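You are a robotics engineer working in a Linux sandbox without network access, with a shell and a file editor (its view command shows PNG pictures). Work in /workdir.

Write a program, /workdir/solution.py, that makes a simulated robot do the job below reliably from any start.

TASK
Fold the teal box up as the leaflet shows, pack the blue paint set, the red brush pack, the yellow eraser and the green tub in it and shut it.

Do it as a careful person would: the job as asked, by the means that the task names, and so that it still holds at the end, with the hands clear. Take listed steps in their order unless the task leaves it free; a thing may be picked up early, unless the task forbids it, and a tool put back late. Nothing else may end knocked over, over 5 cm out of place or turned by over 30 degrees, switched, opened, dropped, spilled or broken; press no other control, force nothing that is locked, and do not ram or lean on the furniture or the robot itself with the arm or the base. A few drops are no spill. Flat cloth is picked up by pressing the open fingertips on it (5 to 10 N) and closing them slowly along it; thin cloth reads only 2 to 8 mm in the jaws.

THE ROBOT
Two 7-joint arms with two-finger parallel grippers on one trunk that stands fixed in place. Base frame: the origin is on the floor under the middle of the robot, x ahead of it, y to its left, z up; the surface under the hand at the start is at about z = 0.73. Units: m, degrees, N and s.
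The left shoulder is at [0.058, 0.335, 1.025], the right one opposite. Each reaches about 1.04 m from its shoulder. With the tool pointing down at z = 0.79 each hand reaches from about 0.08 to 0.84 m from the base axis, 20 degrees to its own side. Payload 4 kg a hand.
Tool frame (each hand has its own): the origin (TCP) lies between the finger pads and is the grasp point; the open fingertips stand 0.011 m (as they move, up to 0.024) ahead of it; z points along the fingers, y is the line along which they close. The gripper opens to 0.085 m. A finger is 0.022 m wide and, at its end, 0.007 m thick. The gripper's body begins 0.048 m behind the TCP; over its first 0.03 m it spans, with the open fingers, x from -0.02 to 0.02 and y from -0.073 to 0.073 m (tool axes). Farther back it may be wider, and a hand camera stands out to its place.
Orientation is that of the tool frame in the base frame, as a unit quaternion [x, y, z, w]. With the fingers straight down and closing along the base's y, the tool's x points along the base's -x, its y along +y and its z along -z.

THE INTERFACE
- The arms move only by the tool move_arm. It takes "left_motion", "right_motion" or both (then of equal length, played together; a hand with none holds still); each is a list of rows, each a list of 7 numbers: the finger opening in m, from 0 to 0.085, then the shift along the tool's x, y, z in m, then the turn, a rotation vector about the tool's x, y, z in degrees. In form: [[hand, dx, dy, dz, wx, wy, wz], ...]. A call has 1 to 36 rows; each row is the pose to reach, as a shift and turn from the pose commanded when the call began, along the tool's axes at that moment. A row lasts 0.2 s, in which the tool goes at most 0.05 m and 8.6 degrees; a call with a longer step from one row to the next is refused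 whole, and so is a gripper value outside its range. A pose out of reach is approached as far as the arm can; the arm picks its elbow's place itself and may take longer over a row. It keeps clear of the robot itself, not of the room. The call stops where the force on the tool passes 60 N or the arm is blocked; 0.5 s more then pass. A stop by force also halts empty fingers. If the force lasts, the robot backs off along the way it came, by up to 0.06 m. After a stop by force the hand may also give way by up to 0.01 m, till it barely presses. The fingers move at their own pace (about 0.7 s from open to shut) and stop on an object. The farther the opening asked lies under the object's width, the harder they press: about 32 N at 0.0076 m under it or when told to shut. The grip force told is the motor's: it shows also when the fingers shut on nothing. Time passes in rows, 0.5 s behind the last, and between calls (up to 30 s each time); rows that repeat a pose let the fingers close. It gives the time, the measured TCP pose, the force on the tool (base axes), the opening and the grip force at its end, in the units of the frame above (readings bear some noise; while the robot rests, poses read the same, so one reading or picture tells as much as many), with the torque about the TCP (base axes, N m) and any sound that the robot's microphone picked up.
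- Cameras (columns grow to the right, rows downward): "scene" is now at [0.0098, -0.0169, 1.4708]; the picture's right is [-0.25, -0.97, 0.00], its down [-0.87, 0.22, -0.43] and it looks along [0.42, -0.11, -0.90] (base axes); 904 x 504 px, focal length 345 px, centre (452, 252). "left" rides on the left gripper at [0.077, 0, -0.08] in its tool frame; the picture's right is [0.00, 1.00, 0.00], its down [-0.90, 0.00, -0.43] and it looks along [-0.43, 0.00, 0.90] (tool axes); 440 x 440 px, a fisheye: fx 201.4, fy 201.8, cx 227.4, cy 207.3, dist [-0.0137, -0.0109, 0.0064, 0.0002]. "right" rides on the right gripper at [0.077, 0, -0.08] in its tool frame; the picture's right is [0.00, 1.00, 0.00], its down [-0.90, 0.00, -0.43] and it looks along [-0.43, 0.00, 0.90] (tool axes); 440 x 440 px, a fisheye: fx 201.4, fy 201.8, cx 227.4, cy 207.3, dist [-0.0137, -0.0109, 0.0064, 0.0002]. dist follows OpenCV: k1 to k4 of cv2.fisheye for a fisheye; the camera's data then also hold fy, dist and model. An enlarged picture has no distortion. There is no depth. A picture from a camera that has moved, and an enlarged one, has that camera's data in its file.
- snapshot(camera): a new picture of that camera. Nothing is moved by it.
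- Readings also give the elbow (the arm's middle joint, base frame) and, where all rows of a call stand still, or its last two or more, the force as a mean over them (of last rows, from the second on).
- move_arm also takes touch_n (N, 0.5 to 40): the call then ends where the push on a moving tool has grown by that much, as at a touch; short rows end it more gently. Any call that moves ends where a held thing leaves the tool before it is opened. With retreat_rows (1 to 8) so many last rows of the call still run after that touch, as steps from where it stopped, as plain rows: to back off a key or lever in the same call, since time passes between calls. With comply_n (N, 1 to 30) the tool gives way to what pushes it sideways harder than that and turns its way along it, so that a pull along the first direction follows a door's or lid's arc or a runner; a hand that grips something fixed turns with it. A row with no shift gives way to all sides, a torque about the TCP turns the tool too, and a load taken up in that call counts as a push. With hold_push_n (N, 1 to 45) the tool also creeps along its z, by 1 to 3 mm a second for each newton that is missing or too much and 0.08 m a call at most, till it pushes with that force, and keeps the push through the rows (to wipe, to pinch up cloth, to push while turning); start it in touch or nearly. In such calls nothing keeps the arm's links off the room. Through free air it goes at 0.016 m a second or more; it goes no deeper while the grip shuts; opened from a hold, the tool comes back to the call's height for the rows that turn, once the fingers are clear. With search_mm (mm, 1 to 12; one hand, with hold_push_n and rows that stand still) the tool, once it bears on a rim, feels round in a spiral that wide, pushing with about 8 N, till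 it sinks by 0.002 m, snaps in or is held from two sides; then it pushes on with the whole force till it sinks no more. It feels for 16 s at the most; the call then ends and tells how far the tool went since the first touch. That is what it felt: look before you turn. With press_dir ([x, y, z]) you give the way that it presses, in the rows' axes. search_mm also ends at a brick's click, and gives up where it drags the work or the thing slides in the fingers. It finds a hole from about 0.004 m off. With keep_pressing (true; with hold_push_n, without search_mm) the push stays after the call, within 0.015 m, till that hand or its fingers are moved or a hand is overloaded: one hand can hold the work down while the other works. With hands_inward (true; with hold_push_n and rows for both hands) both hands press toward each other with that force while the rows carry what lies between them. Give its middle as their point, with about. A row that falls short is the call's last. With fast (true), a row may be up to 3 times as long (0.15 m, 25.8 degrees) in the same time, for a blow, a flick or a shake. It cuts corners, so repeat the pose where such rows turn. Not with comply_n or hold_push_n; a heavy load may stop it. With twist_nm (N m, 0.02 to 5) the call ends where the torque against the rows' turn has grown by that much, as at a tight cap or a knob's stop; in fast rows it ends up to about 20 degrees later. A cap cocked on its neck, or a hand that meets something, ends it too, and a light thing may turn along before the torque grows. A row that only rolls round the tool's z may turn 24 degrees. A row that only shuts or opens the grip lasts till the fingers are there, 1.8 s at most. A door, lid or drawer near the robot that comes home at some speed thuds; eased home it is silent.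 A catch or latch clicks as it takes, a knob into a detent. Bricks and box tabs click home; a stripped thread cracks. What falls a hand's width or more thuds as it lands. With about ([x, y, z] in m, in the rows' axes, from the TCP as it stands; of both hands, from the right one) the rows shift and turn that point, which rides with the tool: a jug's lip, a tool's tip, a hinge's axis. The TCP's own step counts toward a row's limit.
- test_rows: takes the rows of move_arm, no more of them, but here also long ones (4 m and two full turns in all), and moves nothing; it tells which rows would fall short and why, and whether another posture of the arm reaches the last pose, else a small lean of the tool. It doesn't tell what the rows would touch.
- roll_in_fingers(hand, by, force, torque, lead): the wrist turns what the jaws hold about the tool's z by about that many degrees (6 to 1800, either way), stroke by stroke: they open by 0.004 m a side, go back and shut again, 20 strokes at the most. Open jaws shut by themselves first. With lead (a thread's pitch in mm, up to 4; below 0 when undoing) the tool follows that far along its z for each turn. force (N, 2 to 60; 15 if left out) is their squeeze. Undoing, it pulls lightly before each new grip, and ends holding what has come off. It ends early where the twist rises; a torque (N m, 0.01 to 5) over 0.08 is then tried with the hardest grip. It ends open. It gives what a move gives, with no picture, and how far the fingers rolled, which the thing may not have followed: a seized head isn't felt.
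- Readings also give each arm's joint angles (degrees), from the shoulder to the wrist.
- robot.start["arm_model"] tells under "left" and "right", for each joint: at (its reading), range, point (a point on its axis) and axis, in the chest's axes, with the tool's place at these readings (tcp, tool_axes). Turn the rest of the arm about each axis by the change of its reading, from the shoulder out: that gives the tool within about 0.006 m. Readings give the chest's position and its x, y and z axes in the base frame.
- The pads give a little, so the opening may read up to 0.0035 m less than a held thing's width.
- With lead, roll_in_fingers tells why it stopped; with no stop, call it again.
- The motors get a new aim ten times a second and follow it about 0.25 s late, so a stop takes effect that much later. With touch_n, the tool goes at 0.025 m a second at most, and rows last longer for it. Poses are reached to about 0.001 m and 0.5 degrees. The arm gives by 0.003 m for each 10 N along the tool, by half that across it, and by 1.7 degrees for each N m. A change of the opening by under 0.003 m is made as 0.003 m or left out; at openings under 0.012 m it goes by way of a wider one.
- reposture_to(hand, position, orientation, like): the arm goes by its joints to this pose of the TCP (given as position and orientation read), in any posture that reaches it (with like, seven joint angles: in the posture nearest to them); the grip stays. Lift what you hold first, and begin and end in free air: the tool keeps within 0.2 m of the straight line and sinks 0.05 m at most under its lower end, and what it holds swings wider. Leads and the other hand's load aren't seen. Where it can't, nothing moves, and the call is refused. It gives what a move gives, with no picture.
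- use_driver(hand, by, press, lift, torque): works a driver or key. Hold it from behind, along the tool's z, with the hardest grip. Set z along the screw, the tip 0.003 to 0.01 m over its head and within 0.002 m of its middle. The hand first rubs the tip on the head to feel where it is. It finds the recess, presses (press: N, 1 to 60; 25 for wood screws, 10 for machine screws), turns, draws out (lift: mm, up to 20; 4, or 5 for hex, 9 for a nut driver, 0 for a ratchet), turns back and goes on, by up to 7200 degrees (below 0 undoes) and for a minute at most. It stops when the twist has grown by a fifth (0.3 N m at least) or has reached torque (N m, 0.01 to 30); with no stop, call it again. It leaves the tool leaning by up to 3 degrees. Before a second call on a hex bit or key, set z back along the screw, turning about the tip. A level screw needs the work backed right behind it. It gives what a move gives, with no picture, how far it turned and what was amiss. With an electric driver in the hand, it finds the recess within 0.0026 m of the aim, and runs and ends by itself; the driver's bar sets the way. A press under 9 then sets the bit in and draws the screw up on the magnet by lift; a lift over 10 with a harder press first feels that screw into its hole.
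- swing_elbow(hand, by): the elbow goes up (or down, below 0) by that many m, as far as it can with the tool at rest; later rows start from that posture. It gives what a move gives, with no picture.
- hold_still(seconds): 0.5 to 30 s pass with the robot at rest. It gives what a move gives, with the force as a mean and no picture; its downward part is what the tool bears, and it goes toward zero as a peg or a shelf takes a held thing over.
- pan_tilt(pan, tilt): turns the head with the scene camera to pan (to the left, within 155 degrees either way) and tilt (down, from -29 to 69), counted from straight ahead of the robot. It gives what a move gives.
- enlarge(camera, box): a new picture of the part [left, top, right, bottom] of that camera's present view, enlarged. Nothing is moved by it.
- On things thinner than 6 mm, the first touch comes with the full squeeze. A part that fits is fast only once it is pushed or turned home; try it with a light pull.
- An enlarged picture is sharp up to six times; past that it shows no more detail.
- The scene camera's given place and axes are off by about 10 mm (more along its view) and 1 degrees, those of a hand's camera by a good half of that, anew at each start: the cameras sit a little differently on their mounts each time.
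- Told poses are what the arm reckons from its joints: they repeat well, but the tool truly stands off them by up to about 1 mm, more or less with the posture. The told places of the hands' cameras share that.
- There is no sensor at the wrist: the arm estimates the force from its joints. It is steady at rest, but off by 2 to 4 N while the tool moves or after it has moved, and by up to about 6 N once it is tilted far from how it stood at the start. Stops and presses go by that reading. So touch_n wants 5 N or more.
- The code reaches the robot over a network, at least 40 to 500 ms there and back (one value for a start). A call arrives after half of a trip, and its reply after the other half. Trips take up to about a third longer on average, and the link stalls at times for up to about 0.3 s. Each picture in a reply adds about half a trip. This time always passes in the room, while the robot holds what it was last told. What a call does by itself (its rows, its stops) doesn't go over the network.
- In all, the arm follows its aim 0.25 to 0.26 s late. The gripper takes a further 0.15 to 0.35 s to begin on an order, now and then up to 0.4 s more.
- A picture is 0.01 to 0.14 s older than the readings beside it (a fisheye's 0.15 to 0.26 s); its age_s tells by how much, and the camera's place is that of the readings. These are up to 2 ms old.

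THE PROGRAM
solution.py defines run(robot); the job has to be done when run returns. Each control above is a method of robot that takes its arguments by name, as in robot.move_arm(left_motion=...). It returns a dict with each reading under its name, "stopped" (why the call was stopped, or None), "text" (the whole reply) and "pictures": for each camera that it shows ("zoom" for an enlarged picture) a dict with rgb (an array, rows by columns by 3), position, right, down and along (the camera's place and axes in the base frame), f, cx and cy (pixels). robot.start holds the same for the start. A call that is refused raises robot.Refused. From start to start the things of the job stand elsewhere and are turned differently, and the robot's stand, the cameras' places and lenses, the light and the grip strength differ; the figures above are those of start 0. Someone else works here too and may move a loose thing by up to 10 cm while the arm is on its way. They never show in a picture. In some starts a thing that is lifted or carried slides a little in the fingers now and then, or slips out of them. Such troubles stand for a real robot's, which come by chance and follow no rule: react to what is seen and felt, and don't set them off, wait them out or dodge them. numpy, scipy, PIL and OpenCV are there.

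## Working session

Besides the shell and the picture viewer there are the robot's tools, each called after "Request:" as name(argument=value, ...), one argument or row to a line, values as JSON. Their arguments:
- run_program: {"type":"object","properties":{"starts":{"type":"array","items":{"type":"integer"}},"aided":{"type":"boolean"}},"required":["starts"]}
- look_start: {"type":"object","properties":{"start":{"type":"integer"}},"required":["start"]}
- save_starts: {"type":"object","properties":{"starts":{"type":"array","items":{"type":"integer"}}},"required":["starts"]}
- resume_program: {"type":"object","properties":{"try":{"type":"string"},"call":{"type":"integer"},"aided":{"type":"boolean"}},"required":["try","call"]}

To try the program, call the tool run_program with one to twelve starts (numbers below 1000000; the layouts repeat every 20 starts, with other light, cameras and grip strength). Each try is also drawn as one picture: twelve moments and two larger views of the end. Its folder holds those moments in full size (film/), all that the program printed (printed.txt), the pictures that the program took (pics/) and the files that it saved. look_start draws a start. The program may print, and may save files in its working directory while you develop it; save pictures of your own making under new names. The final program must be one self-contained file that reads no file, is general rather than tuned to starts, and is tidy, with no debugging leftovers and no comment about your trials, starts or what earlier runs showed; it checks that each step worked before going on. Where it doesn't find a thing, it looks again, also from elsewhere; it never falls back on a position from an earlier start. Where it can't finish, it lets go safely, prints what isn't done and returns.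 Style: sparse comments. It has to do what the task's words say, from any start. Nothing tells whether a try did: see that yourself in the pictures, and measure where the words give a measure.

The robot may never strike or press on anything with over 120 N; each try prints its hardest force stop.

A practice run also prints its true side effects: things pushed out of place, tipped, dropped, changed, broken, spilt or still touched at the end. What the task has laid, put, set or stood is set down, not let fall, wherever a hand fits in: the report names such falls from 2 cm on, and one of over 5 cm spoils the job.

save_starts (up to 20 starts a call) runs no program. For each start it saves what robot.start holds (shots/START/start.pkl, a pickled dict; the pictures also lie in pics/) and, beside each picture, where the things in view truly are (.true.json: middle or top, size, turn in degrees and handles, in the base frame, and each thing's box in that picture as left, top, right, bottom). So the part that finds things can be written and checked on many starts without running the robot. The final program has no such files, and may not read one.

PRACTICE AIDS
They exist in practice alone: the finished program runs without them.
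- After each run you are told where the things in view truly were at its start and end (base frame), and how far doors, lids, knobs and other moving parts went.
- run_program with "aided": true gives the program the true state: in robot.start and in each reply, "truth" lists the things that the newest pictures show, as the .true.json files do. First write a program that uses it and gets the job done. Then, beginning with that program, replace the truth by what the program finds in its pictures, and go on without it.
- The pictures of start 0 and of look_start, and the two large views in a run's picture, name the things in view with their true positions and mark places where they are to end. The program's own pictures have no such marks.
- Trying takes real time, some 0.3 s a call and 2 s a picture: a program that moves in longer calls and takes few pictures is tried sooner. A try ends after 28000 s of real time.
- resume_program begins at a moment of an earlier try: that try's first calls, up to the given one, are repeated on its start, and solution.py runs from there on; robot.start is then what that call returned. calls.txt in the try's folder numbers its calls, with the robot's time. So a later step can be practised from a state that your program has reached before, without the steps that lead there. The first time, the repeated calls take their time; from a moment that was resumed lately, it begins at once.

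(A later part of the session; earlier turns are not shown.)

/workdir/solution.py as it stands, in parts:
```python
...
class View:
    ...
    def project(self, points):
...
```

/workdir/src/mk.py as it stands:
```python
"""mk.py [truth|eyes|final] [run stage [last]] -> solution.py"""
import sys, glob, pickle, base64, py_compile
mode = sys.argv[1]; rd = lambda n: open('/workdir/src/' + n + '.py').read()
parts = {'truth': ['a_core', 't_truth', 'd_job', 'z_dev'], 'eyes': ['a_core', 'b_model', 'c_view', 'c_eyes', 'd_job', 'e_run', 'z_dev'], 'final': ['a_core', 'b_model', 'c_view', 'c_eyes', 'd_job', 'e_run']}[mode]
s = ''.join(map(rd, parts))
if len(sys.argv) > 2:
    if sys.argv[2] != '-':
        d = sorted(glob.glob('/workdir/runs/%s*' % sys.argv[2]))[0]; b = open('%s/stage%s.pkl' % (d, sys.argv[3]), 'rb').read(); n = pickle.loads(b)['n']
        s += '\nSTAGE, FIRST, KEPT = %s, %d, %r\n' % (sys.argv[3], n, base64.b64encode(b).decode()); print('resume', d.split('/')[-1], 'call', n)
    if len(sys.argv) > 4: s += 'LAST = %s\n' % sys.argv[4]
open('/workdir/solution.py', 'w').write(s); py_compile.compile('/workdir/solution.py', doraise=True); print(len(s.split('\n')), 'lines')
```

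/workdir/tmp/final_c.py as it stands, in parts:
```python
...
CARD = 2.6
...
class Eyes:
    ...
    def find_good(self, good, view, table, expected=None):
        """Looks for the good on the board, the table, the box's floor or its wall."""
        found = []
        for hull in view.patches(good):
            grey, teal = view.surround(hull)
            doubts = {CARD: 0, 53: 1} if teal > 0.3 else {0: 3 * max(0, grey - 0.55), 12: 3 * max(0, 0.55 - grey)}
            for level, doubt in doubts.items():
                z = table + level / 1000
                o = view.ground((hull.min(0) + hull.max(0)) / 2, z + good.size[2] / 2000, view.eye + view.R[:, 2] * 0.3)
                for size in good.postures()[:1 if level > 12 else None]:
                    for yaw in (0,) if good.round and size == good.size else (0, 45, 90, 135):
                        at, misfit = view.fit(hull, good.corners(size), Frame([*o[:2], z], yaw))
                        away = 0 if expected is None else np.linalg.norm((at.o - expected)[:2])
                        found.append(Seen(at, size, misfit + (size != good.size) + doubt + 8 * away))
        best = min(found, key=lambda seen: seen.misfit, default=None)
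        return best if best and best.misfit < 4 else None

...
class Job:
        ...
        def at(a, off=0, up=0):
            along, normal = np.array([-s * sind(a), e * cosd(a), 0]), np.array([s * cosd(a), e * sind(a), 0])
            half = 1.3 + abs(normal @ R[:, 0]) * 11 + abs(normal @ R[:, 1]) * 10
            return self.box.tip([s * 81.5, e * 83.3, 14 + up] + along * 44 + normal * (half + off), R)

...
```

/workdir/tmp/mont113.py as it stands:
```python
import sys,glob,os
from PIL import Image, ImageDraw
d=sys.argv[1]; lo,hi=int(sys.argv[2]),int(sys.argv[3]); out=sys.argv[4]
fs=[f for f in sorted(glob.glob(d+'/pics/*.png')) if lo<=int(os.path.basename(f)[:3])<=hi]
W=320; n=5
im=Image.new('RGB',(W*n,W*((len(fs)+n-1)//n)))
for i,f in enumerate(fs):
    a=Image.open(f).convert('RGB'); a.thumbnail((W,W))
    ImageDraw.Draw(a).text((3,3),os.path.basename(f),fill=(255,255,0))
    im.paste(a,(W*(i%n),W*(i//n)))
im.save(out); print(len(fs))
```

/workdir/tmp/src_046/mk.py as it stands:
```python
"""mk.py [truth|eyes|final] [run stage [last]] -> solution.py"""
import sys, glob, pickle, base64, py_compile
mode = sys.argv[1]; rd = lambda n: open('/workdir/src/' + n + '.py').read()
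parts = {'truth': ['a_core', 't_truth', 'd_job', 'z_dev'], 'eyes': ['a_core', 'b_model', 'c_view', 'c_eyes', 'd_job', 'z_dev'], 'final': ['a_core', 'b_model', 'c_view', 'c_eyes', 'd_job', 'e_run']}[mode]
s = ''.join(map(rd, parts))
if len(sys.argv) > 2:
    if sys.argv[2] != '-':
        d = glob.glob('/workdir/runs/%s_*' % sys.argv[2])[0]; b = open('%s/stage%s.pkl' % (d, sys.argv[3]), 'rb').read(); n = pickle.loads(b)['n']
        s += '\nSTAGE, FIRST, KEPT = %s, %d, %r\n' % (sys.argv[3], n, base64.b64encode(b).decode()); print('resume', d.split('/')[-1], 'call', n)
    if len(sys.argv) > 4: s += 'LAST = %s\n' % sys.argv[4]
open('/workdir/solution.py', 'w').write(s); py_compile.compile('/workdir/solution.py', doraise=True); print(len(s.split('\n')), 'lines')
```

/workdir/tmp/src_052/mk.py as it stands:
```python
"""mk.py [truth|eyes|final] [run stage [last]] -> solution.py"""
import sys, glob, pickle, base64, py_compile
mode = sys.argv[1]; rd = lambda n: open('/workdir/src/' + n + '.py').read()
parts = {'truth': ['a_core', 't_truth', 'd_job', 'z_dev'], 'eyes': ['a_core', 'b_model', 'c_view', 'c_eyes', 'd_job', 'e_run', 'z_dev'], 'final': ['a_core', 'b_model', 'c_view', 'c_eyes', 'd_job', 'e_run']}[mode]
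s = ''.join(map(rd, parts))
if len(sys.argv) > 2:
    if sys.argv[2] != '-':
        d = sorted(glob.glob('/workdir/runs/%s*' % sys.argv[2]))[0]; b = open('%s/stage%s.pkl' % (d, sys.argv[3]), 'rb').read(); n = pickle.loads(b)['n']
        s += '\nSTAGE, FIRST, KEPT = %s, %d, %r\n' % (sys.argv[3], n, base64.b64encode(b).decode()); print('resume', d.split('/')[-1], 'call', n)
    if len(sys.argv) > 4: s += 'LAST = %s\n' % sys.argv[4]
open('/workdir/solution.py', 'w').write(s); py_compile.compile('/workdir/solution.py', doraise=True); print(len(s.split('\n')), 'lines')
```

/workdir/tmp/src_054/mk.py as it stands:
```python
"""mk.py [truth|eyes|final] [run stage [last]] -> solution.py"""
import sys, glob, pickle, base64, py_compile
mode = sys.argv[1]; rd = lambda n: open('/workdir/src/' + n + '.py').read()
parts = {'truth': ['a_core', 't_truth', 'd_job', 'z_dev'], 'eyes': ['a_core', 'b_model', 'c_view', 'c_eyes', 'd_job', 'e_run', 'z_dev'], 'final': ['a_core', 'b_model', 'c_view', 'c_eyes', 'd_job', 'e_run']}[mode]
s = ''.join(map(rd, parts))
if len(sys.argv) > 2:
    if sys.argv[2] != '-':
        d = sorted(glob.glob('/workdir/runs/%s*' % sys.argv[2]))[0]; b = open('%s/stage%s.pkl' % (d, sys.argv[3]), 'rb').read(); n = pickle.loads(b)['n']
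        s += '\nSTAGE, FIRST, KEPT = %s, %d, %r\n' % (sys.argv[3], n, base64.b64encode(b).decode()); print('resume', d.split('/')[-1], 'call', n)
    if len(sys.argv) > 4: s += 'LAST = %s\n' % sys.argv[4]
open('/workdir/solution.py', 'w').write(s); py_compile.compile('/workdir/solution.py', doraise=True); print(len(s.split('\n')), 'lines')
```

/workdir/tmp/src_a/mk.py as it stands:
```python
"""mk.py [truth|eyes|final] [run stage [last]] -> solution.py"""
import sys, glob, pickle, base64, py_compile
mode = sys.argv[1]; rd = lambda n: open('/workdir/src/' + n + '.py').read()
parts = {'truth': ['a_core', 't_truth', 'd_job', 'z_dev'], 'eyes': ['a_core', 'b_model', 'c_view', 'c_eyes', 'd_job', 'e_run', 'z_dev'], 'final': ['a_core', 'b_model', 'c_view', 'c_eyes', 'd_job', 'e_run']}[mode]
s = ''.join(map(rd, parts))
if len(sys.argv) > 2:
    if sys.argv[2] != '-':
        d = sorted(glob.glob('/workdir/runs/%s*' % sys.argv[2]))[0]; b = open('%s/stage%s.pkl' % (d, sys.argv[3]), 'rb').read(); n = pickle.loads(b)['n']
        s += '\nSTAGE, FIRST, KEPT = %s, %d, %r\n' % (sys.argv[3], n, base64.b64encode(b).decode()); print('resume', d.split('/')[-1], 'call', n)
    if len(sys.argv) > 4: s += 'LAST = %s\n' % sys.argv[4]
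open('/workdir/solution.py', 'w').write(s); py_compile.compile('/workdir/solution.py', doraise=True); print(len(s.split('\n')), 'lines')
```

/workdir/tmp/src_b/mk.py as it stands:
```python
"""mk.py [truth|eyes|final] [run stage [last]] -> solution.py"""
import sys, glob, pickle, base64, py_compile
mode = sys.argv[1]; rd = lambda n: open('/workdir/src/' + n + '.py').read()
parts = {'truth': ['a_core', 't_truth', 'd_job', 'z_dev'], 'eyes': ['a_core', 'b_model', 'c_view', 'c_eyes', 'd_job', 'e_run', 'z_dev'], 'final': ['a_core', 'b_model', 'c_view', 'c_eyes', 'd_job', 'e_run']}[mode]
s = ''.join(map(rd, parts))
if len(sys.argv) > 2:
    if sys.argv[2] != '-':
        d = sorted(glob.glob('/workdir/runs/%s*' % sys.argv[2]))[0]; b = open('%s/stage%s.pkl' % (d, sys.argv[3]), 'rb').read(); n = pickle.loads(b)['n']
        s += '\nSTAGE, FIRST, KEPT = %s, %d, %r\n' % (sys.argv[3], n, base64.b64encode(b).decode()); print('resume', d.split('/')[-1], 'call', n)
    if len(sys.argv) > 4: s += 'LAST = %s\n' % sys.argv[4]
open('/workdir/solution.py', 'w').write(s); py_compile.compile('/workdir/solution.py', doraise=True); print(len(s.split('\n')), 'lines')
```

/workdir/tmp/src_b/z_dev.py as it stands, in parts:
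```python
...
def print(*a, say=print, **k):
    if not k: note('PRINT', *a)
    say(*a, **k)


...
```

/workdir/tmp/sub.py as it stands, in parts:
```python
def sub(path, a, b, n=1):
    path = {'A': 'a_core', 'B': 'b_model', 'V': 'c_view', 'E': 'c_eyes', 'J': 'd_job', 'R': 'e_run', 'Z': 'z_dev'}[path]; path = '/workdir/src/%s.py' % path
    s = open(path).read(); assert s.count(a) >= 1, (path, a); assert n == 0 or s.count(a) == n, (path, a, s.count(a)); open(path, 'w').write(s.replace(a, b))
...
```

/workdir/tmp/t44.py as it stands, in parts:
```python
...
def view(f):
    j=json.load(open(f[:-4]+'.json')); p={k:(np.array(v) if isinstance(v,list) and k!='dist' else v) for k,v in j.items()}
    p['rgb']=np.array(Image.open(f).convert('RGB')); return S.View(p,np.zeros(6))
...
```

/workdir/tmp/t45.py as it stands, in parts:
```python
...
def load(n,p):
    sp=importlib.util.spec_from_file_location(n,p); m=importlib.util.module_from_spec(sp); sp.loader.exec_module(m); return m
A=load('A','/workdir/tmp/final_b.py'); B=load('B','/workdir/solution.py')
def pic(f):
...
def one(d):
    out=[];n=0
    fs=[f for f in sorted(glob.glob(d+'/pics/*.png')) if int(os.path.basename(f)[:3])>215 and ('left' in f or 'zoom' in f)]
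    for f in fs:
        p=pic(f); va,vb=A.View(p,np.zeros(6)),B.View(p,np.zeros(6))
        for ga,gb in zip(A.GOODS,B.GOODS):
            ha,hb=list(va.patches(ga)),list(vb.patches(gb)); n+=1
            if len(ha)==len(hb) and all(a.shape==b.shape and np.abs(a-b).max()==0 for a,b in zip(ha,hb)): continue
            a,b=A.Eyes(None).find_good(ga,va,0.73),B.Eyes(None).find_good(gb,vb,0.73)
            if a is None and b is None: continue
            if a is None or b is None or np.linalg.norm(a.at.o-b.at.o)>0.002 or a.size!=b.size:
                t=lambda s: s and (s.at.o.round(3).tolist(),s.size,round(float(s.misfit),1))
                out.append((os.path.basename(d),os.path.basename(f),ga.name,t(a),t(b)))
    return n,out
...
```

```bash
cd /workdir && grep -n "DROPS" -B2 -A22 src/z_dev.py | sed -n 1,75p; tail -3 runs/074_start37/solution.py | cut -c1-200; grep -n "def near" -A4 src/a_core.py
```

```text
132-        return why
133-    job.g.play = play2
134:    go, drops = job.g.go, dict(globals().get('DROPS', {}))
135-    def go2(left=None, right=None, **kw):
136-        name = job.unpacked and job.unpacked[0].name.split()[1]
137-        if kw.get('carrying') and isinstance(left, list) and len(left) == 3 and drops.get(name):
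138-            y = drops[name].pop(0); note('    DROP', name, y)
139-            if isinstance(y, tuple):
140-                b = robot.things['starter goods board']; F = Frame([*b['centre'][:2], job.box.o[2]], b['yaw'])
141-                q = F.tip([y[0], y[1], 66], stance(min((y[2], y[2] + 180), key=lambda c: abs(wrap(c + F.yaw)))), left[0].w); left = left[:1]
142-            else: q = left[2].moved(job.box.R @ EY * (y - job.unpacked[0].place[1]) / 1000)
143-            go(left=left[:2] + [q]); go(left=[q.moved(w=q.w + 0.02)] * 4); job.g.cmd['left'] = q.moved(w=q.w + 0.02); go(left=q); robot.snapshot(camera='scene')
144-            t = robot.things[job.unpacked[0].name]; note('    lies', job.box.local(t['centre']).round(), 'tilt', t.get('tilt'), 'yaw', t['yaw']); return False
145-        return go(left, right, **kw)
146-    job.g.go = go2
147-    pack_good, pushes = job.pack_good, dict(globals().get('PUSHES', {}))
148-    def pack2(good):
149-        for dx, dy in pushes.pop(good.name.split()[1], []):
150-            job.stand_by(); robot.snapshot(camera='scene'); t = robot.things[good.name]; b = robot.things['starter goods board']
151-            F = Frame([*t['centre'][:2], t['foot_top_z'][0]], b['yaw']); d = np.array([dx, dy, 0.]); n = np.linalg.norm(d); u = d / n
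152-            r = np.abs(u) @ t['size'] * 500 + 11; w = 0.04 if abs(dy) > abs(dx) and t['size'][0] > 0.1 else 0.0
153-            cam = min((np.degrees(np.arctan2(dy, dx)) + k for k in (0, 180)), key=lambda c: abs(wrap(F.yaw + c)))
154-            at = lambda s, z: F.tip(u * (s - r) + EZ * z, stance(cam), w)
155-            job.g.swing('left', at(-7, 90), 3); go(left=[at(-7, 40), at(-7, 6)], step=0.012); go(left=[at(n, 6), at(n - 6, 6), at(n - 6, 90)], step=0.008)
156-            job.stand_by(); robot.snapshot(camera='scene'); note('    PUSHED', good.name, Frame([*b['centre'][:2], 0.73], b['yaw']).local(robot.things[good.name]['centre']).round())
STAGE, FIRST, KEPT = 7, 248, 'gASVqRUAAAAAAAB9lCiMAW6US/iMA2JveJSMBUZyYW1llF2UKEc/3ZvhFKswXke/ybmB2T45Dkc/51qXqmRAKGWMFm51bXB5Ll9jb3JlLm11bHRpYXJyYXmUjAZzY2FsYXKUk5SMBW51bXB5lIwFZHR5cGWUk5SMAmY4lImIh5
LAST = 9
DROPS = dict(brush=[(0,-157,0),(0,12,0)], paint=[(0,-170,0), 125], eraser=[58])
84:    def near(self, other, mm, deg=180, period=360):
85-        return np.linalg.norm(self.local(other.o)[:2]) < mm and abs(wrap(self.yaw - other.yaw, period)) <= deg
86-
87-    def tip(self, mm, R, w=0.0, at=(0, 0, 0)):
88-        """The pose that brings at (mm, tool axes, from between the fingertips) to mm."""
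```

```bash
cd /workdir && python3 - <<'E'
import sys; sys.path.insert(0,'tmp')
from sub import *
sub('E','''        """Looks for the good on the board, the table, the box's floor or its wall."""''','''        """Looks for the good on the box's floor or its wall, on the table, the board or the other goods."""''')
sub('E','''            doubts = {CARD: 0, 53: 1} if teal > 0.3 else {0: 3 * max(0, grey - 0.55), 12: 3 * max(0, 0.55 - grey)}
''','''            on, off = 3 * max(0, grey - 0.55), 3 * max(0, 0.55 - grey)
            doubts = {CARD: 0, 53: 1} if teal > 0.3 else {0: on, 12: off, 33: off + 0.7}
''')
E
python3 src/mk.py final; sed -i 's/final_b.py/final_c.py/; s/            if len(ha)==len(hb).*$/            pass/; s/int(os.path.basename(f)\[:3\])>215/int(os.path.basename(f)[:3])>260/' tmp/t45.py
sed -i "s#^ds=.*#ds=[d for d in sorted(glob.glob('/workdir/runs/07[0-9]_start1[0-9][0-9]')) if '113' not in d]#" tmp/t45.py
python3 - <<'E'
s=open('/workdir/tmp/t45.py').read()
s=s.replace("a,b=A.Eyes(None).find_good(ga,va,0.73),B.Eyes(None).find_good(gb,vb,0.73)","b=B.Eyes(None).find_good(gb,vb,0.73)\n            if b is None or abs(b.at.o[2]-0.763)>0.001: continue\n            a=A.Eyes(None).find_good(ga,va,0.73)")
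open('/workdir/tmp/t45.py','w').write(s)
E
(time OMP_NUM_THREADS=1 timeout 560 python3 tmp/t45.py > tmp/t45.txt) 2>&1 | grep real; wc -l tmp/t45.txt; head -50 tmp/t45.txt
```

```text
1475 lines
real	9m20.016s
0 tmp/t45.txt
```

```bash
cd /workdir && cat > tmp/t47.py <<'E'
import sys,json,glob,os,numpy as np
sys.path.insert(0,'/workdir'); sys.path.insert(0,'/workdir/tmp')
import solution as S
from t44 import view
from multiprocessing import Pool
def one(d):
    out=[];n=0
    fs=[f for f in sorted(glob.glob(d+'/pics/*.png')) if int(os.path.basename(f)[:3])>255]
    for f in fs:
        j=json.load(open(f[:-4]+'.json'))
        if 'left' in f and j['position'][1]<0 : continue
        v=view(f)
        if 'zoom' in f and np.abs(v.project(np.array([.53,.2,.73]))/v.teal.shape[::-1]-.5).max()>.15: continue
        for g in S.GOODS:
            s=S.Eyes(None).find_good(g,v,0.73); n+=s is not None
            if s and abs(s.at.o[2]-0.763)<0.001: out.append((os.path.basename(d),os.path.basename(f),g.name,s.at.o.round(3),round(float(s.misfit),1)))
    for x in out: print(*x,flush=True)
    print(os.path.basename(d),n,flush=True)
ds=sorted(glob.glob('/workdir/runs/07[789]_start1[23][0-9]'))
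with Pool(2) as P: P.map(one,ds,1)
E
nproc; OMP_NUM_THREADS=1 timeout 120 python3 tmp/t42.py | grep -v None; OMP_NUM_THREADS=1 timeout 440 python3 tmp/t47.py
```

```text
2
058_start2 383_left.png green tub -3.0 90 0.0 3.8 True 10.7 0.7
058_start2 381_left.png green tub -3.0 90 2.6 1.5 True 2.3 0.6
058_start2 379_left.png green tub -3.0 90 0.0 3.8 True 9.8 0.6
068_start22 358_left.png green tub -7.0 90 0.0 1.6 False 3.6 0.2
216 14 cpu 0.2980881228425926
077_start120 21
077_start121 26
077_start122 21
077_start123 21
078_start124 23
078_start125 21
078_start126 25
078_start127 22
078_start129 23
078_start128 24
078_start133 22
079_start130 41
079_start131 28
079_start132 335_left.png blue paint set [0.46  0.129 0.763] 1.9
079_start132 31
079_start134 22
079_start135 21
079_start137 21
079_start136 27
```

```bash
cd /workdir && python3 src/mk.py eyes 068_start37 7 9; echo "DROPS = dict(brush=[(0,12,0)], paint=[(0,-85,0)])" >> solution.py
```

```text
resume 068_start37 call 248
1654 lines
```

Request:
resume_program(
  try="068_start37",
  call=248,
  aided=true,
)

```text
start 37: the program ran to its end; ended at 908 s after 133 calls; force stops 0; side effects: none; picture: runs/080_start37/film.png
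truly, at the start (base frame, m): teal box middle [0.498, -0.18, 0.731], turned -155.0 degrees; blue paint set middle [0.508, 0.255, 0.752], turned -22.0 degrees; teal box inside top [0.498, -0.181, 0.733], turned -155.0 degrees; red brush pack middle [0.541, 0.336, 0.751], turned -22.0 degrees; yellow eraser middle [0.432, 0.181, 0.751], turned -22.0 degrees; green tub middle [0.51, 0.149, 0.76], turned -22.0 degrees; teal box left side middle [0.595, -0.135, 0.731], turned to -0.0 degrees (shut 90.0, open 0.0); teal box front wall middle [0.451, -0.077, 0.731], turned to -0.0 degrees (shut 90.0, open 0.0); teal box left front ear middle [0.548, -0.033, 0.731], turned to -0.0 degrees (shut 90.0, open 0.0); teal box back wall middle [0.545, -0.282, 0.731], turned to -0.0 degrees (shut 90.0, open 0.0); teal box wall top middle [0.439, -0.051, 0.731], turned to -0.0 degrees (shut 90.0, open 0.0); teal box right side middle [0.4, -0.224, 0.731], turned to -0.0 degrees (shut 90.0, open 0.0); teal box left back ear middle [0.642, -0.237, 0.731], turned to 0.0 degrees (shut 90.0, open 0.0); teal box inner wall middle [0.427, -0.025, 0.731], turned to -0.0 degrees (shut 90.0, open 0.0); teal box right front ear middle [0.354, -0.122, 0.731], turned to -0.0 degrees (shut 90.0, open 0.0); starter goods board middle [0.503, 0.244, 0.736], turned -22.0 degrees
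truly, at the end (base frame, m): teal box middle [0.464, -0.192, 0.731], turned -180.0 degrees; blue paint set middle [0.462, -0.194, 0.743], turned 1.0 degrees; teal box inside top [0.464, -0.194, 0.733], turned -180.0 degrees; red brush pack middle [0.463, -0.249, 0.742], turned 0.0 degrees; yellow eraser middle [0.436, -0.144, 0.742], turned 0.0 degrees; green tub middle [0.492, -0.145, 0.751], turned -19.0 degrees; teal box wall top middle [0.464, -0.109, 0.782], turned to 92.8 degrees (shut 90.0, open 0.0); teal box front wall middle [0.464, -0.105, 0.757], turned to 89.5 degrees (shut 90.0, open 0.0); teal box inner wall middle [0.464, -0.113, 0.757], turned to 86.4 degrees (shut 90.0, open 0.0); teal box lid flap middle [0.464, -0.116, 0.756], turned to 87.6 degrees (shut 90.0, open 0.0); teal box right front ear middle [0.411, -0.109, 0.757], turned to 89.6 degrees (shut 90.0, open 0.0); teal box back wall middle [0.465, -0.279, 0.757], turned to 89.5 degrees (shut 90.0, open 0.0); teal box right back ear middle [0.412, -0.276, 0.757], turned to 89.8 degrees (shut 90.0, open 0.0); teal box left back ear middle [0.518, -0.275, 0.757], turned to 89.6 degrees (shut 90.0, open 0.0); teal box lid middle [0.464, -0.198, 0.78], turned to 92.5 degrees (shut 90.0, open 0.0); teal box right lid wing middle [0.387, -0.196, 0.76], turned to 88.0 degrees (shut 90.0, open 0.0)
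truly, parts that move: teal box left side turns from 90 (shut) to 0 (open) degrees: -0 at the start, -0 to 90 on the way, 89.5 at the end; teal box front wall turns from 90 (shut) to 0 (open) degrees: -0 at the start, -0 to 89.5 on the way, 89.5 at the end; teal box left front ear turns from 90 (shut) to 0 (open) degrees: -0 at the start, -0 to 89.6 on the way, 89.6 at the end; teal box back wall turns from 90 (shut) to 0 (open) degrees: -0 at the start, -0 to 90.5 on the way, 89.5 at the end; teal box wall top turns from 90 (shut) to 0 (open) degrees: -0 at the start, -0 to 92.8 on the way, 92.8 at the end; teal box right side turns from 90 (shut) to 0 (open) degrees: -0 at the start, -0 to 89.9 on the way, 89.9 at the end; teal box left back ear turns from 90 (shut) to 0 (open) degrees: 0 at the start, 0 to 91.9 on the way, 89.6 at the end; teal box inner wall turns from 90 (shut) to 0 (open) degrees: -0 at the start, -0 to 86.4 on the way, 86.4 at the end
```

```bash
cd /workdir && python3 src/mk.py final >/dev/null; grep -n "DROP\|lies\|Trouble\|seen\|good" runs/080_start37/printed.txt | cut -c1-200 | head -40; ls runs/080_start37; ls runs/080_start37/pics | grep png | tr '\n' ' '
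```

```text
calls.txt
film
film.png
index.pkl
log.txt
pics
printed.txt
solution.py
stage7.pkl
stage8.pkl
297_scene.png 298_zoom.png 301_left.png 305_zoom.png 309_scene.png 312_zoom.png 315_left.png 317_left.png 321_zoom.png 323_zoom.png 325_left.png 330_left.png 333_zoom.png 336_left.png 340_zoom.png 344_scene.png 349_zoom.png 352_left.png 356_zoom.png 358_zoom.png 360_left.png 364_left.png 367_zoom.png 370_left.png 374_zoom.png 376_zoom.png 378_left.png 382_left.png 385_zoom.png 389_left.png 393_zoom.png 395_zoom.png 397_left.png 401_left.png 404_zoom.png 405_zoom.png 406_zoom.png 428_zoom.png 429_zoom.png 431_scene.png 433_scene.png 
```

```bash
cd /workdir && grep -n "DROP\|lies\|Trouble\|find_good" runs/080_start37/log.txt | cut -c1-220 | head -40; python3 tmp/mont113.py runs/080_start37 312 364 tmp/m.png
```

```text
17:    DROP brush (0, 12, 0)
22:    lies [ 44. 455.  42.] tilt 0 yaw -20.0
68:    DROP paint (0, -85, 0)
73:    lies [  4. 368.  52.] tilt 13 yaw -22.0
17
```

View /workdir/tmp/m.png

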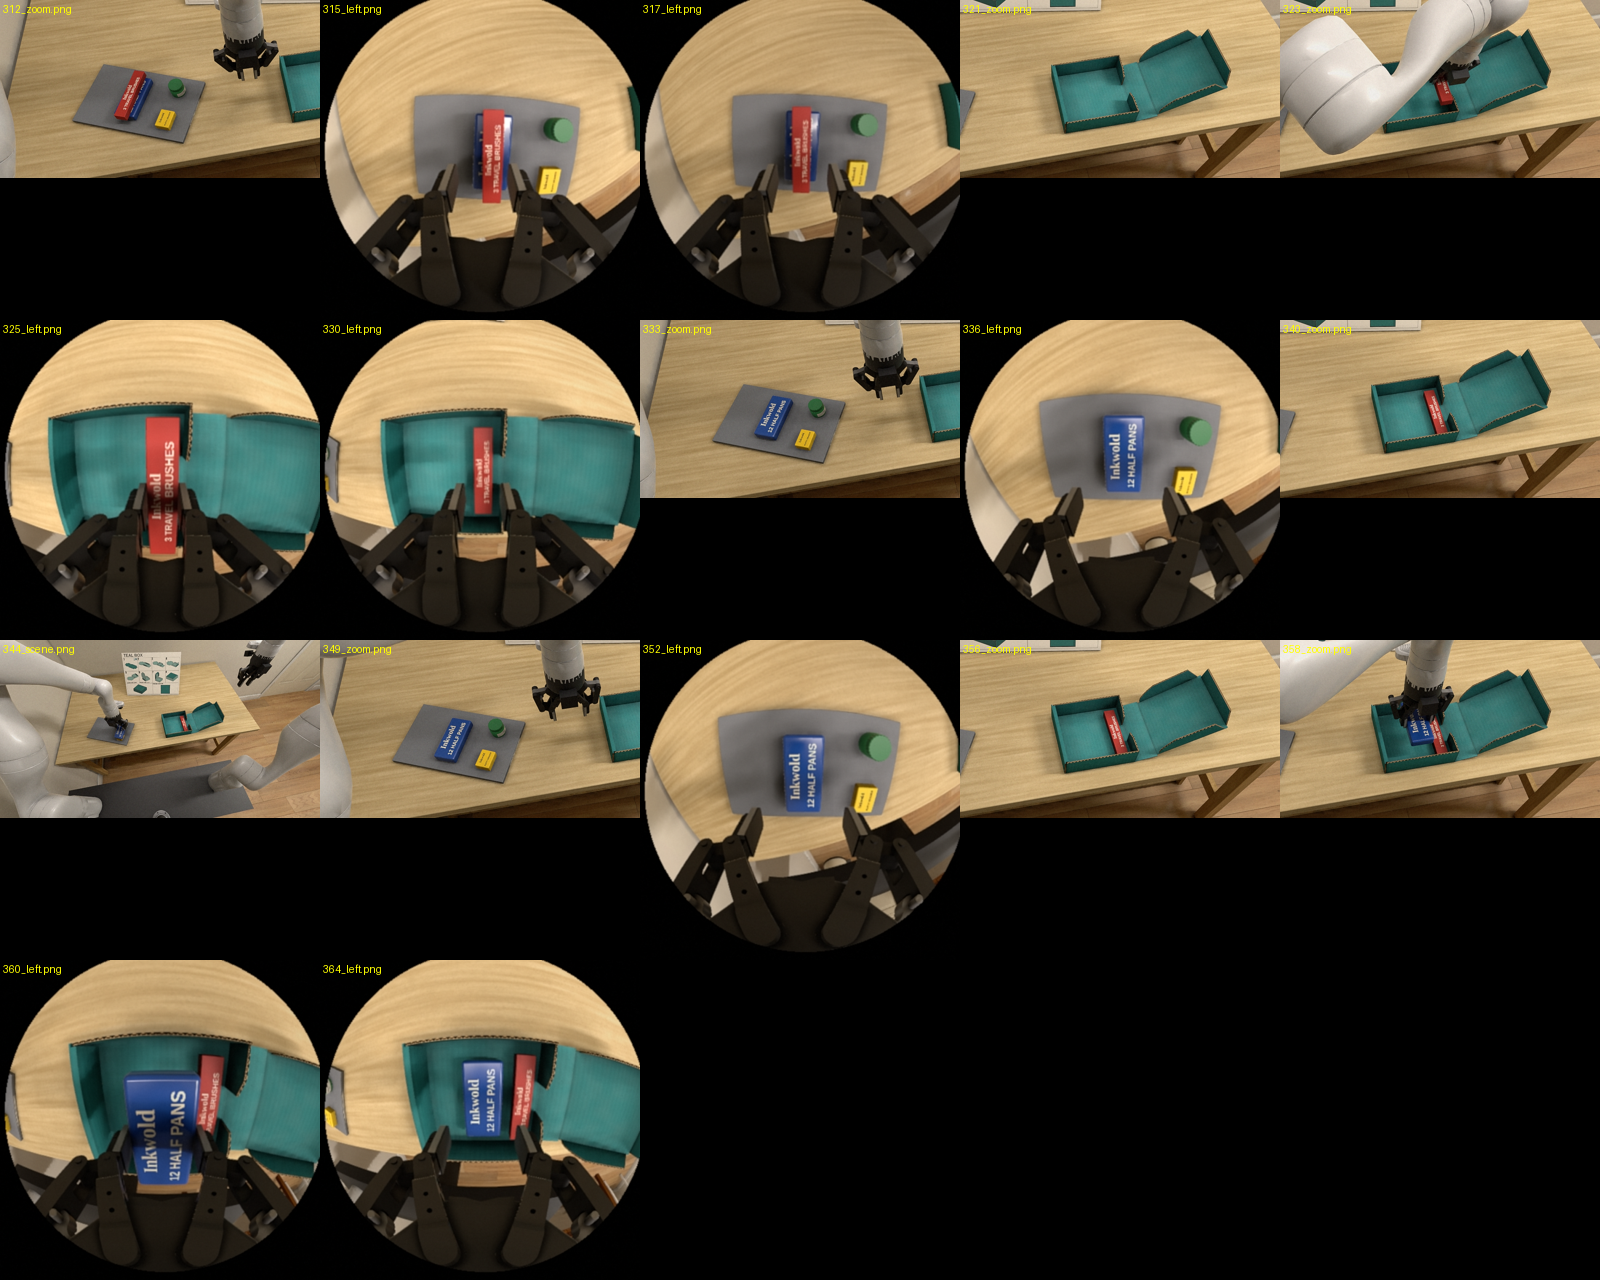

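```bash
cd /workdir && python3 src/mk.py final && cp solution.py tmp/final_d.py && diff tmp/final_c.py solution.py
```

```text
1475 lines
593c593
<         """Looks for the good on the board, the table, the box's floor or its wall."""
---
>         """Looks for the good on the box's floor or its wall, on the table, the board or the other goods."""
597c597,598
<             doubts = {CARD: 0, 53: 1} if teal > 0.3 else {0: 3 * max(0, grey - 0.55), 12: 3 * max(0, 0.55 - grey)}
---
>             on, off = 3 * max(0, grey - 0.55), 3 * max(0, 0.55 - grey)
>             doubts = {CARD: 0, 53: 1} if teal > 0.3 else {0: on, 12: off, 33: off + 0.7}
```

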